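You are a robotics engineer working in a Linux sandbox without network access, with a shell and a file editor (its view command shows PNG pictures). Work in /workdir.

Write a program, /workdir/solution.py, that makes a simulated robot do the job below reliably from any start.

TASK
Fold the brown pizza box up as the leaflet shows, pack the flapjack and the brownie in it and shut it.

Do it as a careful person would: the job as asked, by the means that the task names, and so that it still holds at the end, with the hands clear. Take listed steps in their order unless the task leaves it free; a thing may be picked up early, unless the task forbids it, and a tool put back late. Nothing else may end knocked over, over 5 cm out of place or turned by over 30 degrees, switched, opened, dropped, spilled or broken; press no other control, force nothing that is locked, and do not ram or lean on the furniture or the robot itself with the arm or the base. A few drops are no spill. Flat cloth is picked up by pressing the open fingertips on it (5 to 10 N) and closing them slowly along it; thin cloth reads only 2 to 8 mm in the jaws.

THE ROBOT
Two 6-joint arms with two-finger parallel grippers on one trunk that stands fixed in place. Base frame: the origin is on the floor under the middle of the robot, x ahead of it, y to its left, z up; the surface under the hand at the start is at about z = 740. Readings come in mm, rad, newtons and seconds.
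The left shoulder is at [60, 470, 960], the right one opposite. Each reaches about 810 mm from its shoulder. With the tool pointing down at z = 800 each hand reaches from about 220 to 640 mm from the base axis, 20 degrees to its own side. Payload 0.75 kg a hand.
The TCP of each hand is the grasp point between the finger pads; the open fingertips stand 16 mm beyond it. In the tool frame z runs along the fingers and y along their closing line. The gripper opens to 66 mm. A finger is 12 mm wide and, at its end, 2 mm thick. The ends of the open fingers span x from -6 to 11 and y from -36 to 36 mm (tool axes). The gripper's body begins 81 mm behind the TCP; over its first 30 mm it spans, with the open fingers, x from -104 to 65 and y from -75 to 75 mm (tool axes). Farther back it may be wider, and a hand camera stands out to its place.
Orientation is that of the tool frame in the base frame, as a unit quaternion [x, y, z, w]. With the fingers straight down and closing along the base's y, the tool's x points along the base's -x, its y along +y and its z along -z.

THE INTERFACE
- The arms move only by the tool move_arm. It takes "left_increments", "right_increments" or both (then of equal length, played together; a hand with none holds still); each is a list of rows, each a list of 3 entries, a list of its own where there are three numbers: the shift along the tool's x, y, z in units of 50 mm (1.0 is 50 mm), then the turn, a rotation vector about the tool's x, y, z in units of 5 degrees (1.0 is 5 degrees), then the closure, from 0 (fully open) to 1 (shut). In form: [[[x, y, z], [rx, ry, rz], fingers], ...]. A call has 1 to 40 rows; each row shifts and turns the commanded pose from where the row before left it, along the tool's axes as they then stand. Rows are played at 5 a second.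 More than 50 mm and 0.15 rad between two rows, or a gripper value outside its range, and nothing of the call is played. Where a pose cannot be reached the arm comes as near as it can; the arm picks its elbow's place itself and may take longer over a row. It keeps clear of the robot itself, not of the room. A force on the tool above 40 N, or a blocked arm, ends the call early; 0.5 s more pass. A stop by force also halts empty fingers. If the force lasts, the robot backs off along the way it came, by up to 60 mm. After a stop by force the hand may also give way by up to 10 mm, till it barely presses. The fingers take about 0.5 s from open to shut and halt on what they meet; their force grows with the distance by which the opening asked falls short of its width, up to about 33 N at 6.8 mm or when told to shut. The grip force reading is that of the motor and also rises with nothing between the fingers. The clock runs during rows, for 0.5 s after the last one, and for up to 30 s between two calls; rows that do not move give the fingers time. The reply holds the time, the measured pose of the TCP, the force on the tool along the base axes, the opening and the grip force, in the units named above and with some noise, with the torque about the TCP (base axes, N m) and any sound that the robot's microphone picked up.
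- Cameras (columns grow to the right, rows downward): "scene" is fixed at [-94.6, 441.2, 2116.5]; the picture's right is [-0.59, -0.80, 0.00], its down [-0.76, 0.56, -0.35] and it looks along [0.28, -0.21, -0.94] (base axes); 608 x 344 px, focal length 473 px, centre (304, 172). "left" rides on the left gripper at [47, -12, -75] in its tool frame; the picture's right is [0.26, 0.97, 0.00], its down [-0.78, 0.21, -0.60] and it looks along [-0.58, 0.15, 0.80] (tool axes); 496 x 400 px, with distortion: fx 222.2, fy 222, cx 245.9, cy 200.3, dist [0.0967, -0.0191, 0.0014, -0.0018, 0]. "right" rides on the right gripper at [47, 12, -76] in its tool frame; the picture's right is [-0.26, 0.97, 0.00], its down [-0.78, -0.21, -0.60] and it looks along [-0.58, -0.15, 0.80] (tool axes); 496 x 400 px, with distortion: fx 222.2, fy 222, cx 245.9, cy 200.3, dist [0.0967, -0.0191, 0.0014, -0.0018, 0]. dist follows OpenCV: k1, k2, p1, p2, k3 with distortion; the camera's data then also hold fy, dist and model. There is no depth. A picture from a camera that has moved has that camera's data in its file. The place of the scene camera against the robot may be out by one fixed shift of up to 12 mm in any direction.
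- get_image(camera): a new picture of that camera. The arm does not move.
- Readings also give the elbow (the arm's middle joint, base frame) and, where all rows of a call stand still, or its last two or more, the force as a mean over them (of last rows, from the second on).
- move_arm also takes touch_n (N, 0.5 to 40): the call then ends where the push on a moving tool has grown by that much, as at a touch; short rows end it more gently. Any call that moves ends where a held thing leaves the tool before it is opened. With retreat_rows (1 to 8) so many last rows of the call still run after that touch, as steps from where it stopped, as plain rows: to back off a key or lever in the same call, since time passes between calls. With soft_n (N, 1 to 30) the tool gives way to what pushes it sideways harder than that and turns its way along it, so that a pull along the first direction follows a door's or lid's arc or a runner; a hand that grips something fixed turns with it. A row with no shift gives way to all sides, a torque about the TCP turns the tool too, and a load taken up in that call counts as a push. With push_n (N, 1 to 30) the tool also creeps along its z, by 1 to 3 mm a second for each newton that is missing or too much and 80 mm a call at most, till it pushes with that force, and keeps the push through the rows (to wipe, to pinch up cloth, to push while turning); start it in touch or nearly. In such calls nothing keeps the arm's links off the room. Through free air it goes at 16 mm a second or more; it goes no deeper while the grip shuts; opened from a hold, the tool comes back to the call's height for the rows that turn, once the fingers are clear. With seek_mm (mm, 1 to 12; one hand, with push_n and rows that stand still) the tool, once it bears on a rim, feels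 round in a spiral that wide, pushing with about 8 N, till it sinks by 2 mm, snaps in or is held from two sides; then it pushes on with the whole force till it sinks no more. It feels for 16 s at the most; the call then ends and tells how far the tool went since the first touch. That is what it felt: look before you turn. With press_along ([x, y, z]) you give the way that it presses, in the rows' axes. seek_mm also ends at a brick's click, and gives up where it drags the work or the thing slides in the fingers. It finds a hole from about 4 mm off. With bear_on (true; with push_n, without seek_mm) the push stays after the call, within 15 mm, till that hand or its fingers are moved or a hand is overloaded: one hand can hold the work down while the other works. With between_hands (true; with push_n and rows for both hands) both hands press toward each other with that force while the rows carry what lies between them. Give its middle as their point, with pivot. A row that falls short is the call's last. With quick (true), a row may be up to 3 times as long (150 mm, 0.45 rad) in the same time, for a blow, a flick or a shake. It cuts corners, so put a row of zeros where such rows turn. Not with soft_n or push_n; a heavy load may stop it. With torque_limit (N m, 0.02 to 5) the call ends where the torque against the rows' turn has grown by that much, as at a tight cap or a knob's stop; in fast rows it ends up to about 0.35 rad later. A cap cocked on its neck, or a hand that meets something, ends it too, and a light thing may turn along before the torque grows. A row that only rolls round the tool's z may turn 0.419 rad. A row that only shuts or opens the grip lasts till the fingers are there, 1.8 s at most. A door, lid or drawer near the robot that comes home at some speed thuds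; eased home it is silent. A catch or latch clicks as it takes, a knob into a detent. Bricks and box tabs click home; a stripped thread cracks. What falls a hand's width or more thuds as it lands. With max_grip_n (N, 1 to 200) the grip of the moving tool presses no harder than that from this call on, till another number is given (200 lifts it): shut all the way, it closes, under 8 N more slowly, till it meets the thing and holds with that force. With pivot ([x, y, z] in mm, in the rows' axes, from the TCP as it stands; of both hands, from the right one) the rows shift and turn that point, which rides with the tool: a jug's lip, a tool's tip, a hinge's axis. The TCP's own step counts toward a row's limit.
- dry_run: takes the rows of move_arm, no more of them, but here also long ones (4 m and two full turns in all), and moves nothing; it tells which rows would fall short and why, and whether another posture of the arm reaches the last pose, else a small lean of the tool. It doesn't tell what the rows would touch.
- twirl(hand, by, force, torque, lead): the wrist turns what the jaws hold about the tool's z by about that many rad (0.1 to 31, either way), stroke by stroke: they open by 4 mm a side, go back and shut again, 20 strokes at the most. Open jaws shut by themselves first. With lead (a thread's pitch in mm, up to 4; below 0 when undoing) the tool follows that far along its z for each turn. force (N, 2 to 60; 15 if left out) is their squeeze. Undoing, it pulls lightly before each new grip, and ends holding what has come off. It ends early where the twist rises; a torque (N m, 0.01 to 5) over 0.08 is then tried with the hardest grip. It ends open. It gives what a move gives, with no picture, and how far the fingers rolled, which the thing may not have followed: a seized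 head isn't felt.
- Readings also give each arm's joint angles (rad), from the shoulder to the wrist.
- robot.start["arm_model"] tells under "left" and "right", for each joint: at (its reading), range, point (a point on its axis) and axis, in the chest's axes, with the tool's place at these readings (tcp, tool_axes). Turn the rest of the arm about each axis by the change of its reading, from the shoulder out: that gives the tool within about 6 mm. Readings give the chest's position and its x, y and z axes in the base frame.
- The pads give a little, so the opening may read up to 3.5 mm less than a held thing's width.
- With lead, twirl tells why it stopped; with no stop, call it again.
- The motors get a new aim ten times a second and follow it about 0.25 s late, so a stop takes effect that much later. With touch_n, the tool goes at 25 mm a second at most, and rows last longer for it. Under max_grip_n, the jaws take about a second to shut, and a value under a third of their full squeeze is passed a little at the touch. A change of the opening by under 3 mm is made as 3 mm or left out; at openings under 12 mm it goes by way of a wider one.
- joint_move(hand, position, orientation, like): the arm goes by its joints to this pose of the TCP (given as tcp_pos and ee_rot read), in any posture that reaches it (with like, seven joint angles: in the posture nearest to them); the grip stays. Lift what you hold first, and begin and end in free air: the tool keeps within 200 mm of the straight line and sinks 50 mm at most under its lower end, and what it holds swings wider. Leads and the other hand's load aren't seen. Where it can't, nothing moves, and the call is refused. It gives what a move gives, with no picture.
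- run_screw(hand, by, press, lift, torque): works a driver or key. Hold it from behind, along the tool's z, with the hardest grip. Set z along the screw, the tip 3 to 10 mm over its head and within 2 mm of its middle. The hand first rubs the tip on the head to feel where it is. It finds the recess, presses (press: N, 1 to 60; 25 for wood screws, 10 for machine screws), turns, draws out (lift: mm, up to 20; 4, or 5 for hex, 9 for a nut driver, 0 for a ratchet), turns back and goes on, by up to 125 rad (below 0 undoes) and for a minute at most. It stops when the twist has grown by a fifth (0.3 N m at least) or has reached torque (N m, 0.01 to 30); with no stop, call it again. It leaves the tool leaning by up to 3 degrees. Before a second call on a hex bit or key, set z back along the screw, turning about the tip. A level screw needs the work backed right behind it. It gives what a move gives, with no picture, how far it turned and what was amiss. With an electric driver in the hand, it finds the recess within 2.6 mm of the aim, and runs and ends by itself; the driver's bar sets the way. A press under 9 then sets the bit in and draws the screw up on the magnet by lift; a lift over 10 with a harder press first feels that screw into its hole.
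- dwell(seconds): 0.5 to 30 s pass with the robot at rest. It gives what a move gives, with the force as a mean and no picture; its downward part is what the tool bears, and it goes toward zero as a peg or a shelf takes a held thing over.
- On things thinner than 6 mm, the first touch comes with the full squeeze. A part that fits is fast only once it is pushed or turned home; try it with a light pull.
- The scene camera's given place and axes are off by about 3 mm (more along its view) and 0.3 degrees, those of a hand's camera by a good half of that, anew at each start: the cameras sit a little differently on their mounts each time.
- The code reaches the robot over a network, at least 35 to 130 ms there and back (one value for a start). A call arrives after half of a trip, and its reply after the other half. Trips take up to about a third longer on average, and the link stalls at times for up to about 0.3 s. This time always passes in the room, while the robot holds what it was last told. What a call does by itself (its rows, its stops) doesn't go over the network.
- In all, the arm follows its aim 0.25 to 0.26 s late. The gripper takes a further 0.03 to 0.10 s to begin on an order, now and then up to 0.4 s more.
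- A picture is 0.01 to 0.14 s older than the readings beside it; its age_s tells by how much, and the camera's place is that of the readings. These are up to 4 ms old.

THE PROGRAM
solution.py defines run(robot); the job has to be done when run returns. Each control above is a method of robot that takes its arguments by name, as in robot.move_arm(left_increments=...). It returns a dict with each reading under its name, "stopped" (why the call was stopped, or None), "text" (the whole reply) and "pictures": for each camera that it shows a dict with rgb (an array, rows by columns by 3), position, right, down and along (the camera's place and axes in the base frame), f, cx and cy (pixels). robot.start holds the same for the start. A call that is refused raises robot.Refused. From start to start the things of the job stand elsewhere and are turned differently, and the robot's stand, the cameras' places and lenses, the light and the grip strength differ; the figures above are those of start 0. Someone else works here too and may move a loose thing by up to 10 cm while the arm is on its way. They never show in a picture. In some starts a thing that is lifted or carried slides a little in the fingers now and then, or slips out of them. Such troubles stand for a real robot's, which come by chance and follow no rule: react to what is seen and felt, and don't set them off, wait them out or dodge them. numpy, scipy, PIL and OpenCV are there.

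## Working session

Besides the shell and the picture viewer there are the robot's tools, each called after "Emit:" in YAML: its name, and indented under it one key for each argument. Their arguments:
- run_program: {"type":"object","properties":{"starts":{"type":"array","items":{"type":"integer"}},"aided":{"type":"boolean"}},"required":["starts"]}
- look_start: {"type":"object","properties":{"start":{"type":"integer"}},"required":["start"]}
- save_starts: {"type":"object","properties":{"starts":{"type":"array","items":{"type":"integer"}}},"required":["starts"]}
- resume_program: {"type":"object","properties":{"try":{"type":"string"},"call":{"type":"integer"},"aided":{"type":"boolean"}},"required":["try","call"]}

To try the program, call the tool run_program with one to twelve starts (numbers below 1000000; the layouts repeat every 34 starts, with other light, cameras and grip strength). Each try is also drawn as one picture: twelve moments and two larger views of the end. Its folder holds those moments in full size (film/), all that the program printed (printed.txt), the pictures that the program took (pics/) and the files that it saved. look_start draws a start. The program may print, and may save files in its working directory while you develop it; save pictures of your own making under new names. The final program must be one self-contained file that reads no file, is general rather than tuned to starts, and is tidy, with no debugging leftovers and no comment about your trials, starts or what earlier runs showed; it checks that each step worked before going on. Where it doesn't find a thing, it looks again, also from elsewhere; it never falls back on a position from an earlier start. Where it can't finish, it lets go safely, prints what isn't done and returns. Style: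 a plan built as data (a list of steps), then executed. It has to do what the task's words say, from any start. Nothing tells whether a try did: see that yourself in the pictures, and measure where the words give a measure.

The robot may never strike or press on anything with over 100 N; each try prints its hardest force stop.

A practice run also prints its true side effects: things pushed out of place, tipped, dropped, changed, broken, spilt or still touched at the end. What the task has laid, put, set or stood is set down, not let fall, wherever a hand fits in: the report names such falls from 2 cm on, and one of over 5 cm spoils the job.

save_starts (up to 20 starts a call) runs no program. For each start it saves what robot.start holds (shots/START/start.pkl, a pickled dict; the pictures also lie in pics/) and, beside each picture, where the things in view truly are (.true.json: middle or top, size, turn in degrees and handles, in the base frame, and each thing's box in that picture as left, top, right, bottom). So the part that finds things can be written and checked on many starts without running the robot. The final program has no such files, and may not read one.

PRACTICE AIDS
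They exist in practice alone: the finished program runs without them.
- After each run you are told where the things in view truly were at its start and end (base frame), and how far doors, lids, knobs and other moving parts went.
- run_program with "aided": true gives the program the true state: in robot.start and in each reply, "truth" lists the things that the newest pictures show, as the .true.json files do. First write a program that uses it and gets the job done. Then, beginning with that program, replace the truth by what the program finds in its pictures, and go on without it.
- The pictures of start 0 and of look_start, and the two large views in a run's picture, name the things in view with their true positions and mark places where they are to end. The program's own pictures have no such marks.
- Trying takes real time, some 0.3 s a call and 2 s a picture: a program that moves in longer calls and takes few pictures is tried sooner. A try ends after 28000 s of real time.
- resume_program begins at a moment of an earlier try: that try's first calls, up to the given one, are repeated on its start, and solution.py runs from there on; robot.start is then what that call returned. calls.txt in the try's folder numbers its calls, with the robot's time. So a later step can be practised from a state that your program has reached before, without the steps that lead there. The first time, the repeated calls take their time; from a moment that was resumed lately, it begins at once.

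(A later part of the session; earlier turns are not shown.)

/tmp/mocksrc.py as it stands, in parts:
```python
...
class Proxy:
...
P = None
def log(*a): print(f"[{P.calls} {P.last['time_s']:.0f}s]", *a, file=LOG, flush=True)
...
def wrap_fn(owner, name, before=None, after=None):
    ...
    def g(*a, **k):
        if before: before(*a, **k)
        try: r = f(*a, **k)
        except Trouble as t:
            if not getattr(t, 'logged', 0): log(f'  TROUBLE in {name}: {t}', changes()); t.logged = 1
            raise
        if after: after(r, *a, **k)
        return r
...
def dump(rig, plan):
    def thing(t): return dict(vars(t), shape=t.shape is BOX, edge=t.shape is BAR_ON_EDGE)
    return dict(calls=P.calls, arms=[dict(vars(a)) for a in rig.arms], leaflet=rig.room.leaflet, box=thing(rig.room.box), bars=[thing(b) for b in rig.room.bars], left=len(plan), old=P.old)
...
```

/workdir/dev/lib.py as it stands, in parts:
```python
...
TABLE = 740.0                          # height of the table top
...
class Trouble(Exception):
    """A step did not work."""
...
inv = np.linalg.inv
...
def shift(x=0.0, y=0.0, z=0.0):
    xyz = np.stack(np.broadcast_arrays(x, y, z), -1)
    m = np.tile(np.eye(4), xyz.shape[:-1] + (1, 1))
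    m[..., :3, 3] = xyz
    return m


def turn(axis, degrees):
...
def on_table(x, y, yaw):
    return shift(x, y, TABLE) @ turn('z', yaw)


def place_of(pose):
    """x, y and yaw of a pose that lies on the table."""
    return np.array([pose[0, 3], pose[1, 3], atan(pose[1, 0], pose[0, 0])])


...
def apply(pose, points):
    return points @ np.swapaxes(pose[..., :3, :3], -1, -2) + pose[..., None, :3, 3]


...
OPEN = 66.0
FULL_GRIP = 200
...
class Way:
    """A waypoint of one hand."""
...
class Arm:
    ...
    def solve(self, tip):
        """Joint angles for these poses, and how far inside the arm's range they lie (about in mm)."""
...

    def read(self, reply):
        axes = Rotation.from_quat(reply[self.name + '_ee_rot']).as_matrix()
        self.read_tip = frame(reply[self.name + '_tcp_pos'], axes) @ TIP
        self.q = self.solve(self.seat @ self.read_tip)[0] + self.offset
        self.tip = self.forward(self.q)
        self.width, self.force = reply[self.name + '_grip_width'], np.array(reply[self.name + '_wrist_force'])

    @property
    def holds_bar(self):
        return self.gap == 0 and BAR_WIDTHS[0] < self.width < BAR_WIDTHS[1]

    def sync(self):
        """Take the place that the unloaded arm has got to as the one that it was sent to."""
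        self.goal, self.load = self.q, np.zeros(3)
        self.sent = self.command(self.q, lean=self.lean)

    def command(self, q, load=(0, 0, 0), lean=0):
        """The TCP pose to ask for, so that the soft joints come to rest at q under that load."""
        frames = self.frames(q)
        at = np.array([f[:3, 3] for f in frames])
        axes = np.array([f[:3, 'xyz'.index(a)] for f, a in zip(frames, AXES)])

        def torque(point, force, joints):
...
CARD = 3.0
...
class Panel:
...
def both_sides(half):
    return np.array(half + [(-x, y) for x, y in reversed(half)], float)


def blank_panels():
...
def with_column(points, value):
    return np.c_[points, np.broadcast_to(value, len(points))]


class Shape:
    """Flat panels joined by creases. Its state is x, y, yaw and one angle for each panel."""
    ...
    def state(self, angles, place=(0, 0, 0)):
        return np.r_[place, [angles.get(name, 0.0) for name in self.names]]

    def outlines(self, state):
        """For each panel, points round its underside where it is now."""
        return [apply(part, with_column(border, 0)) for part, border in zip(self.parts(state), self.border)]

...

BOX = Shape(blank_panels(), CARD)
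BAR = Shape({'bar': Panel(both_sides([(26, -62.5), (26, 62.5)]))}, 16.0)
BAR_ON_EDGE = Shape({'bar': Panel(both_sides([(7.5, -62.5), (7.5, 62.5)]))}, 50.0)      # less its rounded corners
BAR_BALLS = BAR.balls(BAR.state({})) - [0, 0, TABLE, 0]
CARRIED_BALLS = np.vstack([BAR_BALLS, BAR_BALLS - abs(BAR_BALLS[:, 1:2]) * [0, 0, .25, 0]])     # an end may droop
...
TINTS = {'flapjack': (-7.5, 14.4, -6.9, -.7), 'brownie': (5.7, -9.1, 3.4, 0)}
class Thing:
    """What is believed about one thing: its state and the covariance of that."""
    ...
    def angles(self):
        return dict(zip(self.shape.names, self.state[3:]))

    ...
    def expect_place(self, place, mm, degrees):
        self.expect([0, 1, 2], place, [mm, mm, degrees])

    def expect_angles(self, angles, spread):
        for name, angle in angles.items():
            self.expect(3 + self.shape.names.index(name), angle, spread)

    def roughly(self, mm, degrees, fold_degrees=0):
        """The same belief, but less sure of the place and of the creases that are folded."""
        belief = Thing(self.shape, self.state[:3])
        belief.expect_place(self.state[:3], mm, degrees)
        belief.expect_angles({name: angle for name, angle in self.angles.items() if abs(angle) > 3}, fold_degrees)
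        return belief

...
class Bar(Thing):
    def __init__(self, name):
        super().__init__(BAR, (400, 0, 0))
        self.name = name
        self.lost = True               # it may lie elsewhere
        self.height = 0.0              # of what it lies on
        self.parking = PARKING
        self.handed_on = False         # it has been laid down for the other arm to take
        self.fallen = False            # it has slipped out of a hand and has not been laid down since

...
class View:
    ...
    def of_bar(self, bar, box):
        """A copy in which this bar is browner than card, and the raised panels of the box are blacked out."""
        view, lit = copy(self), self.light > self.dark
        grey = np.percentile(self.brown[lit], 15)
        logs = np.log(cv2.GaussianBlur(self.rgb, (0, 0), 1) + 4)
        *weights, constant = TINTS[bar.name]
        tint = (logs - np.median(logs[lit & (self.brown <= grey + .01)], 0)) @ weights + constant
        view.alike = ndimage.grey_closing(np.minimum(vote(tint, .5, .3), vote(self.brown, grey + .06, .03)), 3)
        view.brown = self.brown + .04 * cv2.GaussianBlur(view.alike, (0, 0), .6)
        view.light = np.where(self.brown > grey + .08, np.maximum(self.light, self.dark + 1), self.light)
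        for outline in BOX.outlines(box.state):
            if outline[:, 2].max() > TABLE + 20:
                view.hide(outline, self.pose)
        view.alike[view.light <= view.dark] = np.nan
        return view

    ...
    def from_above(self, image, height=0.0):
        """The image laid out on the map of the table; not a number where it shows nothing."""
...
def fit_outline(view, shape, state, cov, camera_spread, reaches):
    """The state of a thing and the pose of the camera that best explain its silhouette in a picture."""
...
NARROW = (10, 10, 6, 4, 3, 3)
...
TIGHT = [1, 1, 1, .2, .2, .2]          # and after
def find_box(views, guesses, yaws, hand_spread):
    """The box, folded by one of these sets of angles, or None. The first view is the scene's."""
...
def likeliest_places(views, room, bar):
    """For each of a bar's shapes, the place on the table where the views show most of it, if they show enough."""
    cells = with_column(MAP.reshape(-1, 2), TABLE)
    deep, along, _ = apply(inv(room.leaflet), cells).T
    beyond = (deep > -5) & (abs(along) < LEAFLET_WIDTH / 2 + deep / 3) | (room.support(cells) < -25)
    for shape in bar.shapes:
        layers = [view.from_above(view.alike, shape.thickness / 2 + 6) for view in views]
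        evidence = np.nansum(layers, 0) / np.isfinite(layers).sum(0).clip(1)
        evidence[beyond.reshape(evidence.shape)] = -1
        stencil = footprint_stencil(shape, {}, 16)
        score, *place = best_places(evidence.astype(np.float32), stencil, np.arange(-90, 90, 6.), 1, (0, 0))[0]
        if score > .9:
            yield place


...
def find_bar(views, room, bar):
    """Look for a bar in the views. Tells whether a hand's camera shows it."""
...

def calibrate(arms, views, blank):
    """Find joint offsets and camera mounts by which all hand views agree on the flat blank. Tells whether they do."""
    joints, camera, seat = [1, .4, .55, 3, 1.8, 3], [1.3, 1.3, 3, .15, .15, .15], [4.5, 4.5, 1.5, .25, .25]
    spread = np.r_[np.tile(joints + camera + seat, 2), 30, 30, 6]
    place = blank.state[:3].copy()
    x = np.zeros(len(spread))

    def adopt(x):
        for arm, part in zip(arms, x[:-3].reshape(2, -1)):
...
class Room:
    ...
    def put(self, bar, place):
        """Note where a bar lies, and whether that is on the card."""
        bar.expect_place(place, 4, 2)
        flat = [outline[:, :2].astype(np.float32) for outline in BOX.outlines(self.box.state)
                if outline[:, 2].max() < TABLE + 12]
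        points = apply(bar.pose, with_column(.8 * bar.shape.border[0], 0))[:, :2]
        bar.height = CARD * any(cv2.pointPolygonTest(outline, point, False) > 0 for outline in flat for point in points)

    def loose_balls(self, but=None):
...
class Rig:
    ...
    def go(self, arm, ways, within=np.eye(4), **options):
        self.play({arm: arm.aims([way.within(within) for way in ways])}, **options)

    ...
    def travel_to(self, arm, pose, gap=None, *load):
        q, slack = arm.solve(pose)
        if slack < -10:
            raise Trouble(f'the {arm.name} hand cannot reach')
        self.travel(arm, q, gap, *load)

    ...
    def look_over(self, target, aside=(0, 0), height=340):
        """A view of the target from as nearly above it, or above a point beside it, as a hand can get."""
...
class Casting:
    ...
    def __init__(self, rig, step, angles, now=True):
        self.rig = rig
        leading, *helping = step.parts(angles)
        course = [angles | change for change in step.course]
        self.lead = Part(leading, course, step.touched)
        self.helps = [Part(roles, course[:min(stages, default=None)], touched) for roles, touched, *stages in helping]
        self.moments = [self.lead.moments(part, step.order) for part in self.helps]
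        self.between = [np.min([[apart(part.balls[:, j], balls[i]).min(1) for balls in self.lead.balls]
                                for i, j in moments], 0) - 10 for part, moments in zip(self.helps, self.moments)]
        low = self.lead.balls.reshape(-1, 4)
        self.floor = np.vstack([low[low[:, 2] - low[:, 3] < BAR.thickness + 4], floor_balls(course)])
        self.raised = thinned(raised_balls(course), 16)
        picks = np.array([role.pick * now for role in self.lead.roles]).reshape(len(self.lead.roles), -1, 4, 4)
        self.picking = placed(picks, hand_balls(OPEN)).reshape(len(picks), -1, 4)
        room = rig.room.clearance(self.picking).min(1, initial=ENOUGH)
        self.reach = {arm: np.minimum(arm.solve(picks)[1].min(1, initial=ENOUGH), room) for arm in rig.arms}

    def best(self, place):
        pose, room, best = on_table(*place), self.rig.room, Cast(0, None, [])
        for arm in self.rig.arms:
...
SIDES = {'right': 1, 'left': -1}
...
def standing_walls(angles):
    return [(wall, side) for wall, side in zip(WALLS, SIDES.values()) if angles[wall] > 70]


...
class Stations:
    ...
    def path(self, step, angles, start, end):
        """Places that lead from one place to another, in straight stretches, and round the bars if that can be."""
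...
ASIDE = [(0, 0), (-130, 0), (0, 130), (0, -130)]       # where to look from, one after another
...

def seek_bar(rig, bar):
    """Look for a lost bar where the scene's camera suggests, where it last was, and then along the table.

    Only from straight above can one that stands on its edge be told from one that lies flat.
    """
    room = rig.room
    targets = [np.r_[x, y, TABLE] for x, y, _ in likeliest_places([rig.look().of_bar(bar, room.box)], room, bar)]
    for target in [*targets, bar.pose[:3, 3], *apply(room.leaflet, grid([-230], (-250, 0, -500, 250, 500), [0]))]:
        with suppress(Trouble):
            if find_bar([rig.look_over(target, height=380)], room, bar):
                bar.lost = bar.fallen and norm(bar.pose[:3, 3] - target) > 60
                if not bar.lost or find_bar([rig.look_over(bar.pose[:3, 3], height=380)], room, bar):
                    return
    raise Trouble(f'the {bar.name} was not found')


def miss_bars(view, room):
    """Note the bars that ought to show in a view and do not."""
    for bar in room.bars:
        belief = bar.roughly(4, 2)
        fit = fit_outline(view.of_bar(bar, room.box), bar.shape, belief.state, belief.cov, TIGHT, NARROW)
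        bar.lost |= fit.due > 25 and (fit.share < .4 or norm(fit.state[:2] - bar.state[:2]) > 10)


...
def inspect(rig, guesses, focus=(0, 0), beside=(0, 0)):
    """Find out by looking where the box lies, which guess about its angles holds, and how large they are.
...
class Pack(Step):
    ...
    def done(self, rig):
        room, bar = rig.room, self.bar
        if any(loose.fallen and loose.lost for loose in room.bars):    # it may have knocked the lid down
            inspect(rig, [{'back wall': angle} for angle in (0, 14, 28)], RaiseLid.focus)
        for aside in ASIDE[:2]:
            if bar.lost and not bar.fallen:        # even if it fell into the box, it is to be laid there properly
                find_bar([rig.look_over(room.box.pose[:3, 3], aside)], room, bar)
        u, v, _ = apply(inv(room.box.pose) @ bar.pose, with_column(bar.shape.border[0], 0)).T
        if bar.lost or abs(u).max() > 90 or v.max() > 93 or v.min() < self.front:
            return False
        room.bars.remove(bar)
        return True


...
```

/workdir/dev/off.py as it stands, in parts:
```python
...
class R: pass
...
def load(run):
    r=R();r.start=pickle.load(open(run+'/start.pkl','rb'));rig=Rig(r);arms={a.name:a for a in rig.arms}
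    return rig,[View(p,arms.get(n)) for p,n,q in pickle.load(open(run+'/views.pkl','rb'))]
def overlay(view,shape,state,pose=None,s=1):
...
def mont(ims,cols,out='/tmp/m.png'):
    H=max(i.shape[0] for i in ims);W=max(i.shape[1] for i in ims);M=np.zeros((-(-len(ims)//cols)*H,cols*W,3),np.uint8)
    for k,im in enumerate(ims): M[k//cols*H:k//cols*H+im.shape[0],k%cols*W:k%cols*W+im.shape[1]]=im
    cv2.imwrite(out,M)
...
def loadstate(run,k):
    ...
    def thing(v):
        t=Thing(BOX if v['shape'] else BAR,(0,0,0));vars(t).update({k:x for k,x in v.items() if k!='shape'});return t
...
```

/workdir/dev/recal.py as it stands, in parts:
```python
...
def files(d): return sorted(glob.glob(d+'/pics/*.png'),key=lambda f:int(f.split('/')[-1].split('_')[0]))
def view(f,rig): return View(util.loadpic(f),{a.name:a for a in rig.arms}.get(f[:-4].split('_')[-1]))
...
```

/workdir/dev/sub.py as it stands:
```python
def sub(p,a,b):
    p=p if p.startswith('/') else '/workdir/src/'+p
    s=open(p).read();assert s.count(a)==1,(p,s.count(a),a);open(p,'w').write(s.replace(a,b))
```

View /tmp/m.png

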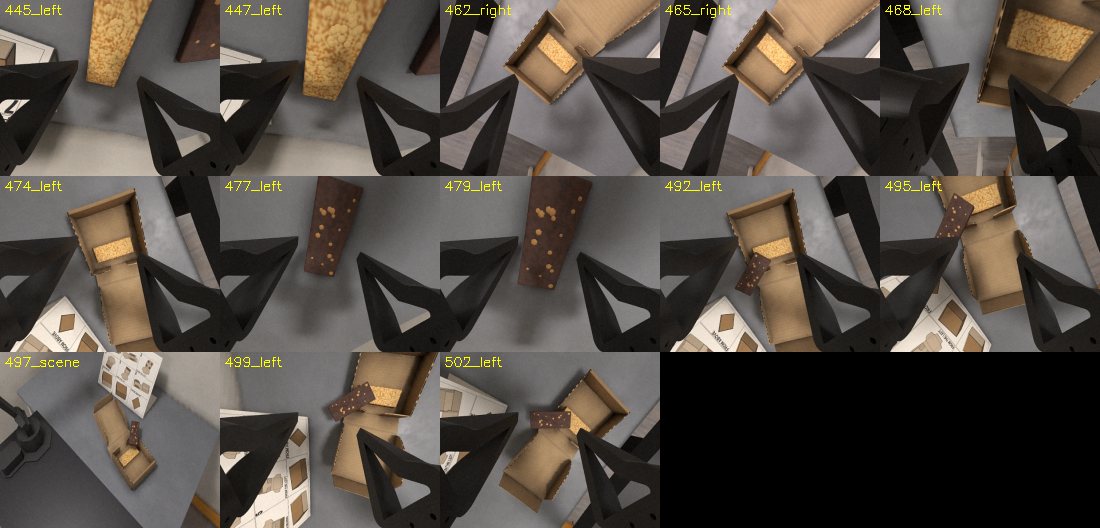

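```bash
cd /workdir; cp -r src /tmp/src_112
python3 - <<'E'
import sys;sys.path.insert(0,'dev')
from sub import sub
sub('c_box.py','''BOX = Shape(blank_panels(), CARD)
BAR = Shape({'bar': Panel(both_sides([(26, -62.5), (26, 62.5)]))}, 16.0)
BAR_ON_EDGE = Shape({'bar': Panel(both_sides([(7.5, -62.5), (7.5, 62.5)]))}, 50.0)      # less its rounded corners
''','''class Slab(Shape):
    """A single panel that may rest on other things. Its state is x, y, yaw, height, pitch and roll."""

    def __init__(self, width, length, thickness):
        super().__init__({'slab': Panel(both_sides([(width / 2, -length / 2), (width / 2, length / 2)]))}, thickness)
        self.names = ['height', 'pitch', 'roll']

    def parts(self, state):
        x, y, yaw, height, pitch, roll = np.moveaxis(state, -1, 0)
        return (on_table(x, y, yaw) @ shift(z=height) @ turn('x', pitch) @ turn('y', roll))[..., None, :, :]


BOX = Shape(blank_panels(), CARD)
BAR = Slab(52, 125, 16.0)
BAR_ON_EDGE = Slab(15, 125, 50.0)      # less its rounded corners
''')
sub('c_box.py','''        self.height = 0.0              # of what it lies on
''','')
sub('c_box.py','''    @property
    def pose(self):
        return shift(z=self.height) @ super().pose
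''','''    @property
    def height(self):
        return self.angles['height']

    @property
    def pose(self):
        return self.shape.parts(self.state)[0]
''')
sub('e_rig.py','''        """Note where a bar lies, and whether that is on the card."""
        bar.expect_place(place, 4, 2)
''','''        """Note where a bar lies level, and whether that is on the card."""
''')
sub('e_rig.py','''        points = apply(bar.pose, with_column(.8 * bar.shape.border[0], 0))[:, :2]
        bar.height = CARD * any(cv2.pointPolygonTest(outline, point, False) > 0 for outline in flat for point in points)
''','''        points = apply(on_table(*place), with_column(.8 * bar.shape.border[0], 0))[:, :2]
        on_card = any(cv2.pointPolygonTest(outline, point, False) > 0 for outline in flat for point in points)
        bar.state = bar.shape.state({'height': CARD * on_card}, place)
''')
sub('i_look.py','belief = bar.roughly(4, 2)','belief = bar.roughly(4, 2, 2)')
E
grep -n "\.height\|bar\.cov\|likeliest_places" src/*.py dev/*.py | grep -v "dev/lib\|dev/solution_" | cut -c1-170
cat src/[a-z]_*.py > dev/lib.py
cat > /tmp/t1.py <<'E'
from recal import *
import off
d='/workdir/runs/113_start184'
off.oldbar=lambda v,k:Bar(list(TINTS)[k])
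rig,plan=loadstate('113_start184',0);room=rig.room;fs=files(d)
ang={'right wall':90,'left wall':90,'front wall':90,'wall top':80,'inner wall':99,'back wall':27,'flap':62,'right wing':93,'left wing':93}|{f'{s} {e} ear':88 for s in SIDES for e in('front','back')}
room.box=Thing(BOX,(291,-215,-6));room.box.expect_angles(ang,3)
bar=Bar('brownie');bar.fallen=True;ims=[]
for n in (747,750,768,771,774):
    v=view(glob.glob(f'{d}/pics/{n}_*.png')[0],rig);b=v.of_bar(bar,room.box)
    none=Thing(BOX,(291,-215,-6));u=v.of_bar(bar,none)
    st=np.array([373,-139,128-90,58,0,0.])
    f=fit_outline(b,BAR,st,np.diag([8,8,6,12,12,8.])**2,TIGHT,NARROW);g=fit_outline(u,BAR,st,np.diag([8,8,6,12,12,8.])**2,TIGHT,NARROW)
    print(n,v.pose[:3,3],f.state,f.hits,f.due,np.sqrt(np.diag(f.cov)),'| unmasked',g.state,g.hits,g.due)
    al=lambda w:cv2.cvtColor((np.nan_to_num(w.alike,nan=0)*127+128).astype(np.uint8),cv2.COLOR_GRAY2BGR)
    ims.append(cv2.resize(np.vstack([overlay(b,BAR,f.state,f.camera),al(b),al(u)]),None,fx=.45,fy=.45,interpolation=cv2.INTER_AREA))
mont(ims,5)
E
./py /tmp/t1.py
```

```text
src/d_vision.py:280:def likeliest_places(views, room, bar):
src/d_vision.py:307:    guesses = [Thing(shape, at).roughly(8, 6) for at in likeliest_places(views, room, bar) for shape in bar.shapes]
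src/i_look.py:69:    targets = [np.r_[x, y, TABLE] for x, y, _ in likeliest_places([rig.look().of_bar(bar, room.box)], room, bar)]
src/k_bars.py:117:    return hindrance([bar.height > 0 or in_the_way(bar, *need) for need in needs])
dev/stress.py:30:    rig.room.put(bar,bar.state[:3]+rnd.normal(size=3)*([5,5,6] if bar.cov[0,0]>100 else [1.5,1.5,1]));bar.lost=False;log('  seek',bar.name,bar.state[:3])
dev/stress.py:41:wrapf(None,'park',lambda r,rig,bar,*a:log('  park' if r else '  cannot',bar.name,bar.state[:3],bar.handed_on,'ONCARD %s'%place_of(inv(rig.room.box.pose)@
747 [ 424.3 -121.4 1122.3] [ 373. -139.   38.   58.    0.    0.] 0 32 [ 8.  8.  6. 12. 12.  8.] | unmasked [ 373. -139.   38.   58.    0.    0.] 0 64
750 [ 504.7  -74.  1119.7] [ 373. -139.   38.   58.    0.    0.] 0 3 [ 8.  8.  6. 12. 12.  8.] | unmasked [ 373. -139.   38.   58.    0.    0.] 0 22
768 [ 295.5 -209.1 1082.5] [ 373. -139.   38.   58.    0.    0.] 0 36 [ 8.  8.  6. 12. 12.  8.] | unmasked [ 373. -139.   38.   58.    0.    0.] 0 53
771 [ 309.1  -59.9 1084.4] [ 373. -139.   38.   58.    0.    0.] 0 42 [ 8.  8.  6. 12. 12.  8.] | unmasked [ 373. -139.   38.   58.    0.    0.] 0 70
774 [ 167.3  -61.4 1128. ] [ 373. -139.   38.   58.    0.    0.] 0 28 [ 8.  8.  6. 12. 12.  8.] | unmasked [ 372.7 -139.2   37.7   57.6    0.5   -0. ] 0 48
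```

View /tmp/m.png

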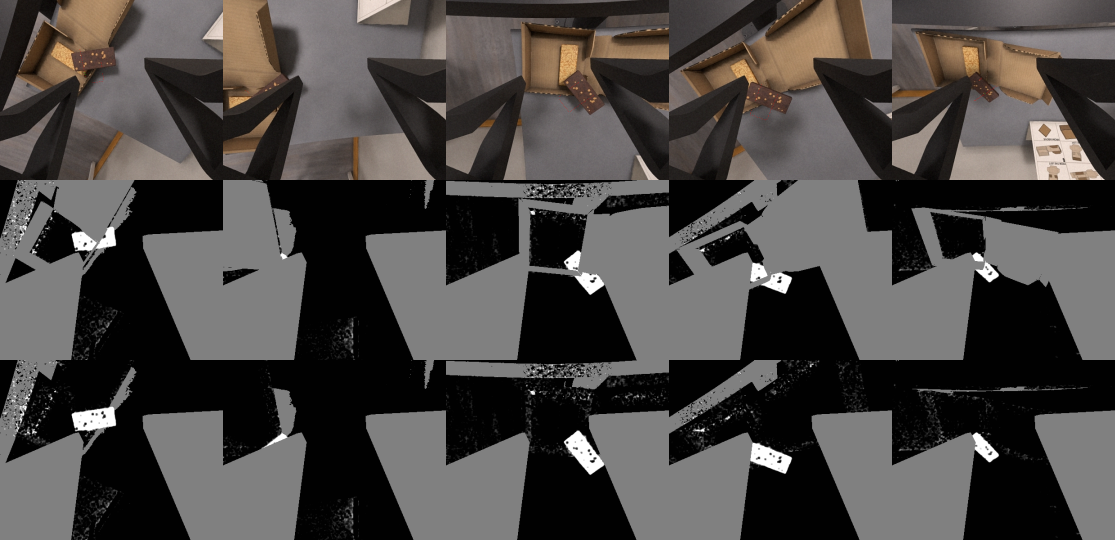

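```bash
cd /workdir; python3 - <<'E'
s=open('/tmp/t1.py').read().replace('128-90','128')
open('/tmp/t1.py','w').write(s)
E
./py /tmp/t1.py; sed -n '70,140p' dev/tail.py | cut -c1-260; cat dev/inject.py
```

```text
747 [ 424.3 -121.4 1122.3] [ 376.1 -131.2  128.    55.5    1.6   -1.3] 22 43 [2.  1.9 0.5 3.9 5.3 6.4] | unmasked [ 375.8 -133.   129.5   65.8    5.8   -1. ] 33 57
750 [ 504.7  -74.  1119.7] [ 373. -139.  128.   58.    0.    0.] 0 1 [ 8.  8.  6. 12. 12.  8.] | unmasked [ 373. -139.  128.   58.    0.    0.] 0 7
768 [ 295.5 -209.1 1082.5] [ 373.5 -134.2  130.1   63.1    0.5   -0.1] 29 40 [2.  1.8 0.6 3.9 3.  3. ] | unmasked [ 373.8 -134.2  130.    63.1    1.3    0.7] 42 62
771 [ 309.1  -59.9 1084.4] [ 378.8 -133.2  127.6   52.8   -0.1    4.1] 35 39 [2.  1.5 1.5 3.7 4.6 5.9] | unmasked [ 378.7 -133.2  127.8   53.3   -0.     3.8] 46 57
774 [ 167.3  -61.4 1128. ] [ 380.  -133.8  129.1   50.8   -3.4   -3.2] 40 46 [3.5 1.9 1.6 4.6 3.1 2.9] | unmasked [ 379.8 -133.7  129.    51.1   -3.3   -3. ] 48 54
wrap_fn(Rig, 'confirm', after=lambda r, rig, arm, thing: VERBOSE and log(f'   {arm.name[0]} confirm', belief(rig) if thing.shape is BOX else thing.state[:3], changes()))
wrap_fn(Rig, 'withdraw')
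def before_sync(a):
    if hasattr(a, 'sent'):
        v = to_vector(inv(a.sent) @ a.command(a.q, lean=a.lean))
        if norm(v[:3]) > 9: log('   sync', a.name, v)
wrap_fn(Arm, 'sync', before=before_sync)
wrap_fn(None, 'inspect', after=lambda r, rig, *a, **k: log('  inspect', belief(rig), '|', changes()))
wrap_fn(None, 'seek_bar', after=lambda r, rig, bar, *a: log('  seek_bar', bar.state[:3], changes()))
wrap_fn(None, 'seek_box', before=lambda *a: log('  seek_box'))
wrap_fn(None, 'park', after=lambda r, rig, bar, *s: log('  park at' if r else '  cannot-park', bar.state[:3], bar.handed_on, changes()))
wrap_fn(None, 'nudge', after=lambda r, rig, bar, c: r and log('  nudge to', bar.state[:3], len(c), changes()))
wrap_fn(None, 'take_bar', after=lambda r, rig, arm, *a: log(f'  took w{arm.width} f{P.last[arm.name + "_grasp_force"]}', changes()))
wrap_fn(None, 'lay_bar', after=lambda r, rig, arm, *a: log('  laid', changes()))
wrap_fn(Slide, 'along', before=lambda s, rig, path: log('  slide', path[0], '->', path[-1]), after=lambda r, s, rig, path: log('  slid to', rig.room.box.state[:3], changes()))
wrap_fn(None, 'prepare', after=lambda c, rig, st, steps: log(f'  cast {c.arm.name} spare {c.spare:.0f} at', rig.room.box.state[:3]))
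for cls in (Crease, Ear, RaiseFront, RollFront, RaiseLid, Shut, Pack): wrap_fn(cls, 'perform')
wrap_fn(None, 'shove', after=lambda r, rig, bar, o: r and log('  pushed to', bar.state[:3], changes()))
wrap_fn(None, 'find_bar', after=lambda r, v, room, bar: bar.fallen and log('   find', r, bar.shape is BAR_ON_EDGE, bar.state[:3], changes()))
def dump(rig, plan):
    def thing(t): return dict(vars(t), shape=t.shape is BOX, edge=t.shape is BAR_ON_EDGE)
    return dict(calls=P.calls, arms=[dict(vars(a)) for a in rig.arms], leaflet=rig.room.leaflet, box=thing(rig.room.box), bars=[thing(b) for b in rig.room.bars], left=len(plan), old=P.old)
def restore(d):
    def thing(v, t): vars(t).update({k: x for k, x in v.items() if k != 'shape'}); return t
    rig = Rig.__new__(Rig); rig.robot, rig.heard, rig.arms, rig.doubts = P, '', [], []
    for v in d['arms']:
        a = Arm.__new__(Arm); a.balks = []; vars(a).update(v); rig.arms.append(a)
    rig.room = Room([a.shoulder for a in rig.arms]); rig.room.leaflet = d['leaflet']; rig.room.box = thing(d['box'], Thing(BOX, (0, 0, 0)))
    rig.room.bars = [thing(b, Bar(b['name'])) for b in d['bars']]; P.old = d['old']
    return rig, make_plan(*([Bar('flapjack'), Bar('brownie')] + rig.room.bars)[-2:])[-d['left']:]
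def run(robot):
    global P
    d = pickle.loads(base64.b64decode(STATE)) if STATE else None
    P = Proxy(robot, d['calls'] if d else 0)
    try:
        if d: rig, plan = restore(d)
        else:
            rig = Rig(P); survey(rig, [Bar(n) for n in TINTS]); plan = make_plan(*rig.room.bars)
            log('survey', belief(rig), [b.state[:3] for b in rig.room.bars], changes())
        stations = Stations(rig)
        for _ in range(STEPS):
            if not plan: log('ALL DONE'); break
            pickle.dump(dump(rig, plan), open(f'state{15 - len(plan)}.pkl', 'wb'))
            log(f'== {15 - len(plan)} {plan[0].title}')
            carry_out(rig, stations, plan); plan.pop(0)
        pickle.dump(dump(rig, plan), open(f'state{15 - len(plan)}.pkl', 'wb'))
    except Exception:
        print('FAILED', traceback.format_exc()[-700:], file=LOG, flush=True)
    P.get_image(camera='scene'); log('end', changes())
wrap_fn(None, 'check_bar', before=lambda arm: VERBOSE and log(f'    bar w{arm.width} f{P.last[arm.name + "_grasp_force"]}'))

_restore = restore
def restore(d):
    rig, plan = _restore(d)
    for a in rig.arms:
        a.read(P.start); a.goal = a.q; a.sync(); a.sent = a.command(a.q)
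    return rig, plan
_lay, INJECTED = lay_bar, []
def lay_bar(rig, arm, bar, grip, target, height):
    if INJECTED: return _lay(rig, arm, bar, grip, target, height)
    INJECTED.append(1)
    path = rig.route(arm, arm.goal, arm.solve(shift(z=height) @ target @ grip)[0], 0, bar, grip)
    poses = arm.forward(path) @ inv(grip)
    k = norm(poses[:, :2, 3] - DROP, axis=1).argmin()
    log('  inject at', k, len(path), poses[k, :3, 3], place_of(inv(rig.room.box.pose) @ poses[k]))
    aims = [arm.aim(q) for q in path[:k - 1]]
    arm.gap = OPEN
    aims += [arm.aim(q) for q in path[k - 1:k + 3]]
    try: rig.play({arm: aims})
    finally: arm.sync()
    raise Trouble('injected')
_go = Rig.go
def go(rig, arm, ways, *a, **k):
    _go(rig, arm, ways, *a, **k)
    if k.get('max_grip_n') == BAR_GRIP: log(f'    closing w{arm.width} f{P.last[arm.name + "_grasp_force"]} F{force(arm)} lag {(arm.tip - arm.forward(arm.goal))[2, 3]:.1f} z {arm.tip[2, 3]:.1f}', changes())
Rig.go = go
```

```bash
cd /workdir; python3 - <<'E'
import sys;sys.path.insert(0,'dev')
from sub import sub
sub('d_vision.py','''"""A copy in which this bar is browner than card, and the raised panels of the box are blacked out."""''','''"""A copy in which this bar is browner than card, and the box's panels that rise above it are blacked out."""''')
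sub('d_vision.py','if outline[:, 2].max() > TABLE + 20:','if outline[:, 2].max() > TABLE + bar.height + 20:')
sub('d_vision.py','''def likeliest_places(views, room, bar):
    """For each of a bar's shapes, the place on the table where the views show most of it, if they show enough."""''','''def likeliest_places(views, room, bar):
    """For each of a bar's shapes, the place at its height where the views show most of it, if they show enough."""''')
sub('d_vision.py','view.from_above(view.alike, shape.thickness / 2 + 6)','view.from_above(view.alike, max(bar.height, 6) + shape.thickness / 2)')
sub('d_vision.py','''def calibrate(arms, views, blank):''','''def fit_aloft(views, room, guess):
    """Fit a bar's whole pose, from a guess at its height. Gives how much the views beyond the best one show of it."""
    views, hits = [view.of_bar(guess, room.box) for view in views], []
    for guess.state[:3] in likeliest_places(views, room, guess):
        for spread in ([8, 8, 6, 12, 20, 8], [4, 4, 3, 6, 6, 6]):
            guess.cov, hits = np.diag(np.square(spread, dtype=float)), []
            for view in views:
                fit = fit_outline(view, BAR, guess.state, guess.cov, TIGHT, NARROW)
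                if fit.hits >= 20 and fit.share > .55:
                    guess.state, guess.cov = fit.state, fit.cov
                    hits.append(fit.hits)
    return sum(sorted(hits)[:-1])


def find_aloft(views, room, bar):
    """Look for a bar that rests on the box's walls or on the other bar. Tells whether the views show it so."""
    guesses = [Bar(bar.name, height) for height in (10, 25, 40, 58)]
    shown = [fit_aloft(views, room, guess) for guess in guesses]
    found = guesses[np.argmax(shown)]
    if max(shown) and BAR.outlines(found.state)[0][:, 2].max() > TABLE + 14:
        bar.shape, bar.state, bar.lost = BAR, found.state, False
    return not bar.lost


def calibrate(arms, views, blank):''')
sub('c_box.py','''    def __init__(self, name):
        super().__init__(BAR, (400, 0, 0))
''','''    def __init__(self, name, height=0.0):
        super().__init__(BAR, (400, 0, 0))
        self.expect_angles({'height': height}, 1)
''')
sub('i_look.py','''    room = rig.room
    targets = [np.r_[x, y, TABLE]''','''    room = rig.room
    if bar.fallen and seek_aloft(rig, bar):
        return
    room.put(bar, bar.state[:3])
    targets = [np.r_[x, y, TABLE]''')
sub('i_look.py','''def seek_bar(rig, bar):''','''def seek_aloft(rig, bar):
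    """Look from several sides whether a bar has fallen onto the box, once that has walls. Tells whether it has."""
    views = []
    for aside in ASIDE if standing_walls(rig.room.box.angles) else ():
        with suppress(Trouble):
            views.append(rig.look_over(rig.room.box.pose[:3, 3], aside))
    return len(views) > 1 and find_aloft(views, rig.room, bar)


def seek_bar(rig, bar):''')
sub('k_bars.py','''        u, v, _ = apply(inv(room.box.pose) @ bar.pose, with_column(bar.shape.border[0], 0)).T
        if bar.lost or abs(u).max() > 90 or v.max() > 93 or v.min() < self.front:''','''        u, v, z = apply(inv(room.box.pose) @ bar.pose, with_column(bar.shape.border[0], 0)).T
        if bar.lost or abs(u).max() > 90 or v.max() > 93 or v.min() < self.front or z.max() > 35:''')
E
cat src/[a-z]_*.py > dev/lib.py
cat > /tmp/t2.py <<'E'
from recal import *
import off
d='/workdir/runs/113_start184'
off.oldbar=lambda v,k:Bar(list(TINTS)[k])
rig,plan=loadstate('113_start184',0);room=rig.room;fs=files(d)
V=lambda n:view(glob.glob(f'{d}/pics/{n}_*.png')[0],rig)
ang={'right wall':90,'left wall':90,'front wall':90,'wall top':80,'inner wall':99,'back wall':27,'flap':62,'right wing':93,'left wing':93}|{f'{s} {e} ear':88 for s in SIDES for e in('front','back')}
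def fitbox(n):
    v=V(n);room.box=find_box([V(497),v],[ang],np.arange(-180,180,6.),TIGHT);print('box',room.box.state)
room.box=Thing(BOX,(294,-210,-6));room.box.expect_angles(ang,3)
bar=Bar('brownie');bar.fallen=True;t=time.time()
print(find_aloft([V(n) for n in (768,771,774,747)],room,bar),bar.state,time.time()-t)
fitbox(474)
bar=Bar('brownie');bar.fallen=True
print(find_aloft([V(n) for n in (492,495,499,502)],room,bar),bar.state)
fl=Bar('flapjack');fl.fallen=True;print('flat flapjack aloft?',find_aloft([V(n) for n in (474,492,495,499)],room,fl))
g=Bar('flapjack',10);print(fit_aloft([V(n) for n in (474,492,495,499)],room,g),g.state)
b=Bar('brownie');print(find_bar([V(477)],room,b),b.state)
s=pickle.load(open(d+'/state0.pkl','rb'));thing=lambda t:dict(vars(t),shape=t.shape is BOX)
s.update(calls=425,box=thing(room.box),bars=[thing(b)],left=2);pickle.dump(s,open(d+'/state13.pkl','wb'))
E
./py /tmp/t2.py
cat > dev/inject3.py <<'E'

ATTEMPTS = 30
_restore = restore
def restore(d):
    rig, plan = _restore(d)
    for a in rig.arms:
        a.read(P.start); a.goal = a.q; a.gap = OPEN if a.width > 60 else a.width; a.sync(); a.sent = a.command(a.q)
    inspect(rig, [{}])
    return rig, plan
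_lay = lay_bar
def lay_bar(rig, arm, bar, grip, target, height):
    if height != 75 or not DROPS: return _lay(rig, arm, bar, grip, target, height)
    u, v, yaw = DROPS.pop(0)
    spots = np.array([rig.room.box.pose @ shift(m * u, v, 85) @ turn('z', m * yaw + d + a) for d in (0, 12, -12, 25, -25) for m in (1, -1) for a in (0, 180)])
    k = (arm.solve(spots @ grip)[1] > 4).argmax()
    rig.travel_to(arm, spots[k] @ grip, 0, bar, grip)
    log('#### DROP', place_of(inv(rig.room.box.pose) @ spots[k]))
    rig.go(arm, [Way(spots[k] @ grip, OPEN, rest=3), Way(shift(z=50) @ spots[k] @ grip, OPEN)], max_grip_n=FULL_GRIP)
    bar.expect_place(place_of(spots[k]), 30, 30)
    raise Trouble('injected')
def true_bar():
    x = next(x for x in P.truth if x['name'] == 'brownie'); return np.r_[x['centre'], x['yaw'], x['tilt']]
def after_aloft(r, views, room, bar):
    n = len(glob.glob('aloft*.pkl'))
    pickle.dump(dict(views=[(v.lens, v.arm.name, v.arm.width) for v in views], box=room.box.state, true=true_bar()), open(f'aloft{n}.pkl', 'wb'))
    log('   aloft', r, bar.state, 'mid', (bar.pose @ shift(z=8))[:3, 3], 'true', true_bar())
import glob
wrap_fn(None, 'find_aloft', after=after_aloft)
E
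(cat dev/inject3.py; echo "DROPS=[(72,74,45),(66,-35,90),(106,-30,90),(0,8,60),(0,-72,0),(70,-70,-45)]") > /tmp/x.py; python3 dev/go.py 9 1 113_start184 13 /tmp/x.py
```

```text
True [ 377.1 -131.9  -51.4   55.7    1.1   -0.3] 1.4236774444580078
box [397.3  -1.  -13.   -0.   91.2  78.   99.   26.3  -0.   61.8  91.   95.4  88.1  85.8  90.2  93.   88.   86.1]
True [492.8  64.8 -60.5  55.1   1.6  -1. ]
flat flapjack aloft? True
96 [407.3  36.   77.6   7.8  -0.1   4. ]
True [529.6 679.8 -60.1   0.    0.    0. ]
resume 113_start184 call 425
```

Emit:
resume_program:
  try: "113_start184"
  call: 425
  aided: true

```text
start 184: the program ran to its end; ended at 2826 s after 706 calls; force stops 0; side effects: bake brownie was dropped, not set down; brownie was let fall 5 cm into its place; picture: runs/115_start184/film.png
truly, at the start (base frame, mm): brown pizza box middle [433.0, 253.0, 741.0], turned 27.0 degrees; flapjack middle [319.0, -83.0, 748.0], turned 93.0 degrees; brown pizza box inside top [432.0, 255.0, 743.0], turned 27.0 degrees; brownie middle [489.0, -136.0, 748.0], turned -51.0 degrees; brown pizza box right side middle [536.0, 306.0, 741.0], turned to -0.0 degrees (shut 90.0, open 0.0); brown pizza box front wall middle [488.0, 146.0, 741.0], turned to -0.0 degrees (shut 90.0, open 0.0); brown pizza box left side middle [331.0, 201.0, 741.0], turned to 0.0 degrees (shut 90.0, open 0.0); brown pizza box back wall middle [378.0, 360.0, 741.0], turned to -0.0 degrees (shut 90.0, open 0.0); brown pizza box wall top middle [502.0, 118.0, 741.0], turned to -0.0 degrees (shut 90.0, open 0.0); brown pizza box right front ear middle [589.0, 201.0, 741.0], turned to -0.0 degrees (shut 90.0, open 0.0); brown pizza box left front ear middle [384.0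, 96.0, 741.0], turned to -0.0 degrees (shut 90.0, open 0.0); brown pizza box right back ear middle [482.0, 410.0, 741.0], turned to 0.0 degrees (shut 90.0, open 0.0); brown pizza box left back ear middle [277.0, 306.0, 741.0], turned to 0.0 degrees (shut 90.0, open 0.0); brown pizza box inner wall middle [517.0, 90.0, 741.0], turned to -0.0 degrees (shut 90.0, open 0.0); leaflet middle [740.0, 298.0, 873.0], turned -90.0 degrees; brown pizza box lid middle [326.0, 463.0, 741.0], turned to 0.0 degrees (shut 90.0, open 0.0)
truly, at the end (base frame, mm): brown pizza box wall top middle [292.0, -197.0, 799.0], turned to 81.7 degrees (shut 90.0, open 0.0)
truly, parts that move: brown pizza box right side turns from 90 (shut) to 0 (open) degrees: -0 at the start, -0 to 159.3 on the way, 90.2 at the end; brown pizza box front wall turns from 90 (shut) to 0 (open) degrees: -0 at the start, -0.3 to 90.5 on the way, 89.6 at the end; brown pizza box left side turns from 90 (shut) to 0 (open) degrees: 0 at the start, 0 to 153.8 on the way, 89.6 at the end; brown pizza box back wall turns from 90 (shut) to 0 (open) degrees: -0 at the start, -1 to 90.4 on the way, 87.9 at the end; brown pizza box wall top turns from 90 (shut) to 0 (open) degrees: -0 at the start, -0.1 to 98 on the way, 81.7 at the end; brown pizza box right front ear turns from 90 (shut) to 0 (open) degrees: -0 at the start, -72.7 to 150.7 on the way, 89.6 at the end; brown pizza box left front ear turns from 90 (shut) to 0 (open) degrees: -0 at the start, -54.9 to 149.7 on the way, 89.6 at the end; brown pizza box right back ear turns from 90 (shut) to 0 (open) degrees: 0 at the start, -72.7 to 149.9 on the way, 89.5 at the end
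pack the brownie: injected
pack the brownie: a thing is not where it was
pack the brownie: a thing is not where it was
pack the brownie: the brownie was not found
pack the brownie: a thing is not where it was
pack the brownie: the brownie was not found
pack the brownie: injected
pack the brownie: injected
pack the brownie: injected
pack the brownie: a thing is not where it was
pack the brownie: injected
pack the brownie: injected
```

```bash
cd /workdir; grep -vE "bar w|inspect|^\[[0-9]+ [0-9]+s\]    [lr] (take|raise|free|lower|catch|block|curl|tuck|press|off|leave)" runs/115_start184/log.txt | cut -c1-175 | head -120; ls runs/115_start184/*.pkl | wc -l
```

```text
[425 1216s]    sync left [  23. -236.  -13.   19.   24.  -46.]
[425 1216s]    sync right [   0. -342. -149.   -1.  -23.  -12.]
[428 1220s] == 13 pack the brownie
[428 1220s]   cast left spare 23 at [397.  -1. -13.]
[430 1245s]    l confirm [530. 680. -60.] 
[432 1246s]    l confirm [529. 679. -60.] 
[438 1259s]   took w47.0 f2.6 bx=534 by=670 bz=790
[439 1265s] #### DROP [72. 74. 45.]
[440 1267s]   TROUBLE in perform: injected rb=86 lb=83 bx=438 by=47 bz=784 byaw=21 btilt=51
[459 1313s]    aloft True [447.  56.  22.  14.   1.  -3.] mid [447.  56. 762.] true [438.  47. 784.  21.  51.]
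[459 1313s]   seek_bar [447.  56.  22.] 
[459 1313s]   cannot-park [447.  56.  22.] False 
[459 1313s]   cannot-park [447.  56.  22.] False 
[459 1313s]   cannot-park [447.  56.  22.] False 
[459 1313s]   cannot-park [447.  56.  22.] False 
[459 1313s]   slide [399.   1. -12.] -> [ 320. -120.  -69.]
[461 1328s]    l confirm err [4. 6. 1.] lb:88/83 rf:85/90 lf:86/90 WT:74/80 
[465 1339s]   slid to [ 320. -120.  -69.] 
[471 1358s]   TROUBLE in confirm: a thing is not where it was 
[490 1399s]    aloft False [447.  56.  22.  14.   1.  -3.] mid [447.  56. 762.] true [ 385. -126.  782.  -34.   41.]
[494 1409s]    find False False [447.  56.  22.] 
[497 1416s]    find False False [447.  56.  22.] 
[500 1421s]    find False False [447.  56.  22.] 
[503 1428s]    find False False [447.  56.  22.] 
[506 1433s]    find False False [447.  56.  22.] 
[509 1447s]    find False False [447.  56.  22.] 
[509 1447s]   TROUBLE in seek_bar: the brownie was not found 
[509 1447s]   slide [ 322. -116.  -68.] -> [ 320. -240. -101.]
[511 1456s]    r confirm err [3. 7. 0.] rb:89/86 lb:89/84 lf:93/90 FW:96/90 WT:71/80 lw:90/93 
[516 1466s]   slid to [ 320. -240. -101.] 
[532 1497s]    aloft True [ 370. -279.  -72.   33.   -4.  -16.] mid [ 370. -277.  781.] true [ 365. -281.  781.  -72.   37.]
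[532 1497s]   seek_bar [ 370. -279.  -72.] 
[534 1506s]   TROUBLE in confirm: a thing is not where it was 
[553 1538s]    aloft False [ 370. -279.  -72.   33.   -4.  -16.] mid [ 370. -277.  781.] true [ 365. -281.  781.  -72.   37.]
[557 1544s]    find False False [ 370. -279.  -72.] 
[560 1552s]    find False False [ 370. -279.  -72.] 
[563 1558s]    find False False [ 370. -279.  -72.] 
[566 1564s]    find False False [ 370. -279.  -72.] 
[569 1569s]    find False False [ 370. -279.  -72.] 
[572 1583s]    find False False [ 370. -279.  -72.] 
[572 1583s]   TROUBLE in seek_bar: the brownie was not found 
[572 1583s]   slide [ 320. -241. -101.] -> [ 300. -120.  -69.]
[574 1591s]    r confirm err [5. 6. 1.] rb:89/86 rf:96/90 FW:101/90 WT:70/80 
[578 1600s]   slid to [ 300. -120.  -69.] 
[594 1636s]    aloft False [ 550. -286. -101.    3.    0.    0.] mid [ 550. -286.  751.] true [ 352. -129.  780.  -45.   35.]
[598 1644s]    find False False [ 550. -286. -101.] 
[601 1651s]    find False False [ 550. -286. -101.] 
[604 1659s]    find False False [ 550. -286. -101.] 
[607 1664s]    find False False [ 550. -286. -101.] 
[610 1670s]    find False False [ 550. -286. -101.] 
[613 1675s]    find False False [ 550. -286. -101.] 
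[616 1689s]    find False False [ 550. -286. -101.] 
[616 1689s]   TROUBLE in seek_bar: the brownie was not found 
[634 1724s]    aloft True [ 358. -125.  -44.   27.   -1.   -7.] mid [ 358. -125.  775.] true [ 352. -129.  780.  -45.   35.]
[634 1724s]   seek_bar [ 358. -125.  -44.] 
[636 1733s]   TROUBLE in confirm: a thing is not where it was 
[655 1771s]    aloft False [ 358. -125.  -44.   27.   -1.   -7.] mid [ 358. -125.  775.] true [ 352. -129.  780.  -45.   35.]
[659 1779s]    find False False [ 358. -125.  -44.] 
[662 1785s]    find False False [ 358. -125.  -44.] 
[665 1793s]    find False False [ 358. -125.  -44.] 
[668 1798s]    find False False [ 358. -125.  -44.] 
[671 1804s]    find False False [ 358. -125.  -44.] 
[674 1809s]    find False False [ 358. -125.  -44.] 
[677 1823s]    find False False [ 358. -125.  -44.] 
[677 1823s]   TROUBLE in seek_bar: the brownie was not found 
[677 1823s]   slide [ 298. -123.  -69.] -> [ 300. -240. -101.]
[679 1832s]    r confirm err [5. 6. 0.] rb:89/86 rf:95/90 lf:96/90 FW:96/90 WT:66/80 
[683 1841s]   slid to [ 300. -240. -101.] 
[699 1872s]    aloft False [518. -40. -69.   3.   0.   0.] mid [518. -40. 751.] true [ 341. -276.  780.  -81.   33.]
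[703 1879s]    find False False [518. -40. -69.] 
[706 1886s]    find False False [518. -40. -69.] 
[709 1894s]    find False False [518. -40. -69.] 
[712 1899s]    find False False [518. -40. -69.] 
[715 1906s]    find False False [518. -40. -69.] 
[718 1910s]    find False False [518. -40. -69.] 
[721 1924s]    find False False [518. -40. -69.] 
[721 1924s]   TROUBLE in seek_bar: the brownie was not found 
[739 1954s]    aloft False [518. -40. -69.   0.   0.   0.] mid [518. -40. 748.] true [ 341. -276.  780.  -81.   33.]
[743 1963s]    find False False [518. -40. -69.] 
[746 1971s]    find False False [518. -40. -69.] 
[749 1976s]    find False False [518. -40. -69.] 
[752 1982s]    find False False [518. -40. -69.] 
[755 1987s]    find False False [518. -40. -69.] 
[758 2001s]    find False False [518. -40. -69.] 
[758 2001s]   TROUBLE in seek_bar: the brownie was not found 
[758 2001s]   slide [ 297. -245. -101.] -> [300. -90. -77.]
[761 2008s]    r confirm err [8. 5. 1.] rb:89/86 rf:94/90 lf:94/90 FW:95/90 WT:63/80 
[764 2017s]   slid to [300. -90. -77.] 
[780 2053s]    aloft True [352. -99. -60.  33.  -2. -18.] mid [351. -96. 781.] true [ 346. -102.  780.  -61.   33.]
[780 2053s]   seek_bar [352. -99. -60.] 
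[782 2064s]    r confirm [352. -99. -60.] 
[784 2065s]    r confirm [352. -99. -60.] 
[790 2076s]   took w49.9 f2.9 bx=350 by=-104 bz=823 byaw=-59 btilt=35
[795 2085s]   laid bx=463 by=-255 bz=748 btilt=0
[796 2085s]    r confirm [ 469. -248.  -59.] 
[797 2088s]   park at [ 469. -248.  -59.] False 
[797 2088s]   slide [298. -92. -78.] -> [380. -90. -29.]
[799 2094s]    r confirm err [5. 6. 1.] rb:89/86 lb:90/87 rf:94/90 lf:95/90 FW:95/90 WT:62/80 
[803 2104s]   slid to [380. -90. -29.] 
[807 2114s]   cast right spare 25 at [377. -95. -30.]
[809 2117s]    r confirm [ 469. -247.  -59.] 
[811 2118s]    r confirm [ 469. -247.  -59.] 
[817 2130s]   took w47.0 f2.9 bz=790
[818 2136s] #### DROP [ 66. -35.  90.]
[819 2138s]   TROUBLE in perform: injected bx=390 by=-156 bz=782 byaw=60 btilt=31
[838 2183s]    aloft True [ 398. -151.   60.   33.  -32.   -0.] mid [ 395. -149.  780.] true [ 390. -156.  782.   60.   31.]
[838 2183s]   seek_bar [ 398. -151.   60.] 
[840 2193s]    r confirm [ 400. -151.   60.] 
[842 2194s]    r confirm [ 401. -151.   60.] 
[848 2205s]   took w47.0 f2.4 bz=824
[853 2215s]   laid bx=311 by=-256 bz=748 btilt=0
[855 2215s]    r confirm [ 317. -250.   60.] 
[856 2218s]   park at [ 317. -250.   60.] False 
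[856 2218s]   cast right spare 24 at [379. -92. -30.]
[858 2224s]    r confirm [ 317. -250.   60.] 
[860 2226s]    r confirm [ 318. -251.   60.] 
[866 2237s]   took w47.0 f2.4 by=-258 bz=789
[867 2240s] #### DROP [106. -30.  90.]
[868 2242s]   TROUBLE in perform: injected bx=492 by=-217 bz=748 byaw=63
[887 2283s]    aloft False [ 458. -170.   60.    0.    0.    0.] mid [ 458. -170.  748.] true [ 492. -217.  748.   63.    0.]
19
```

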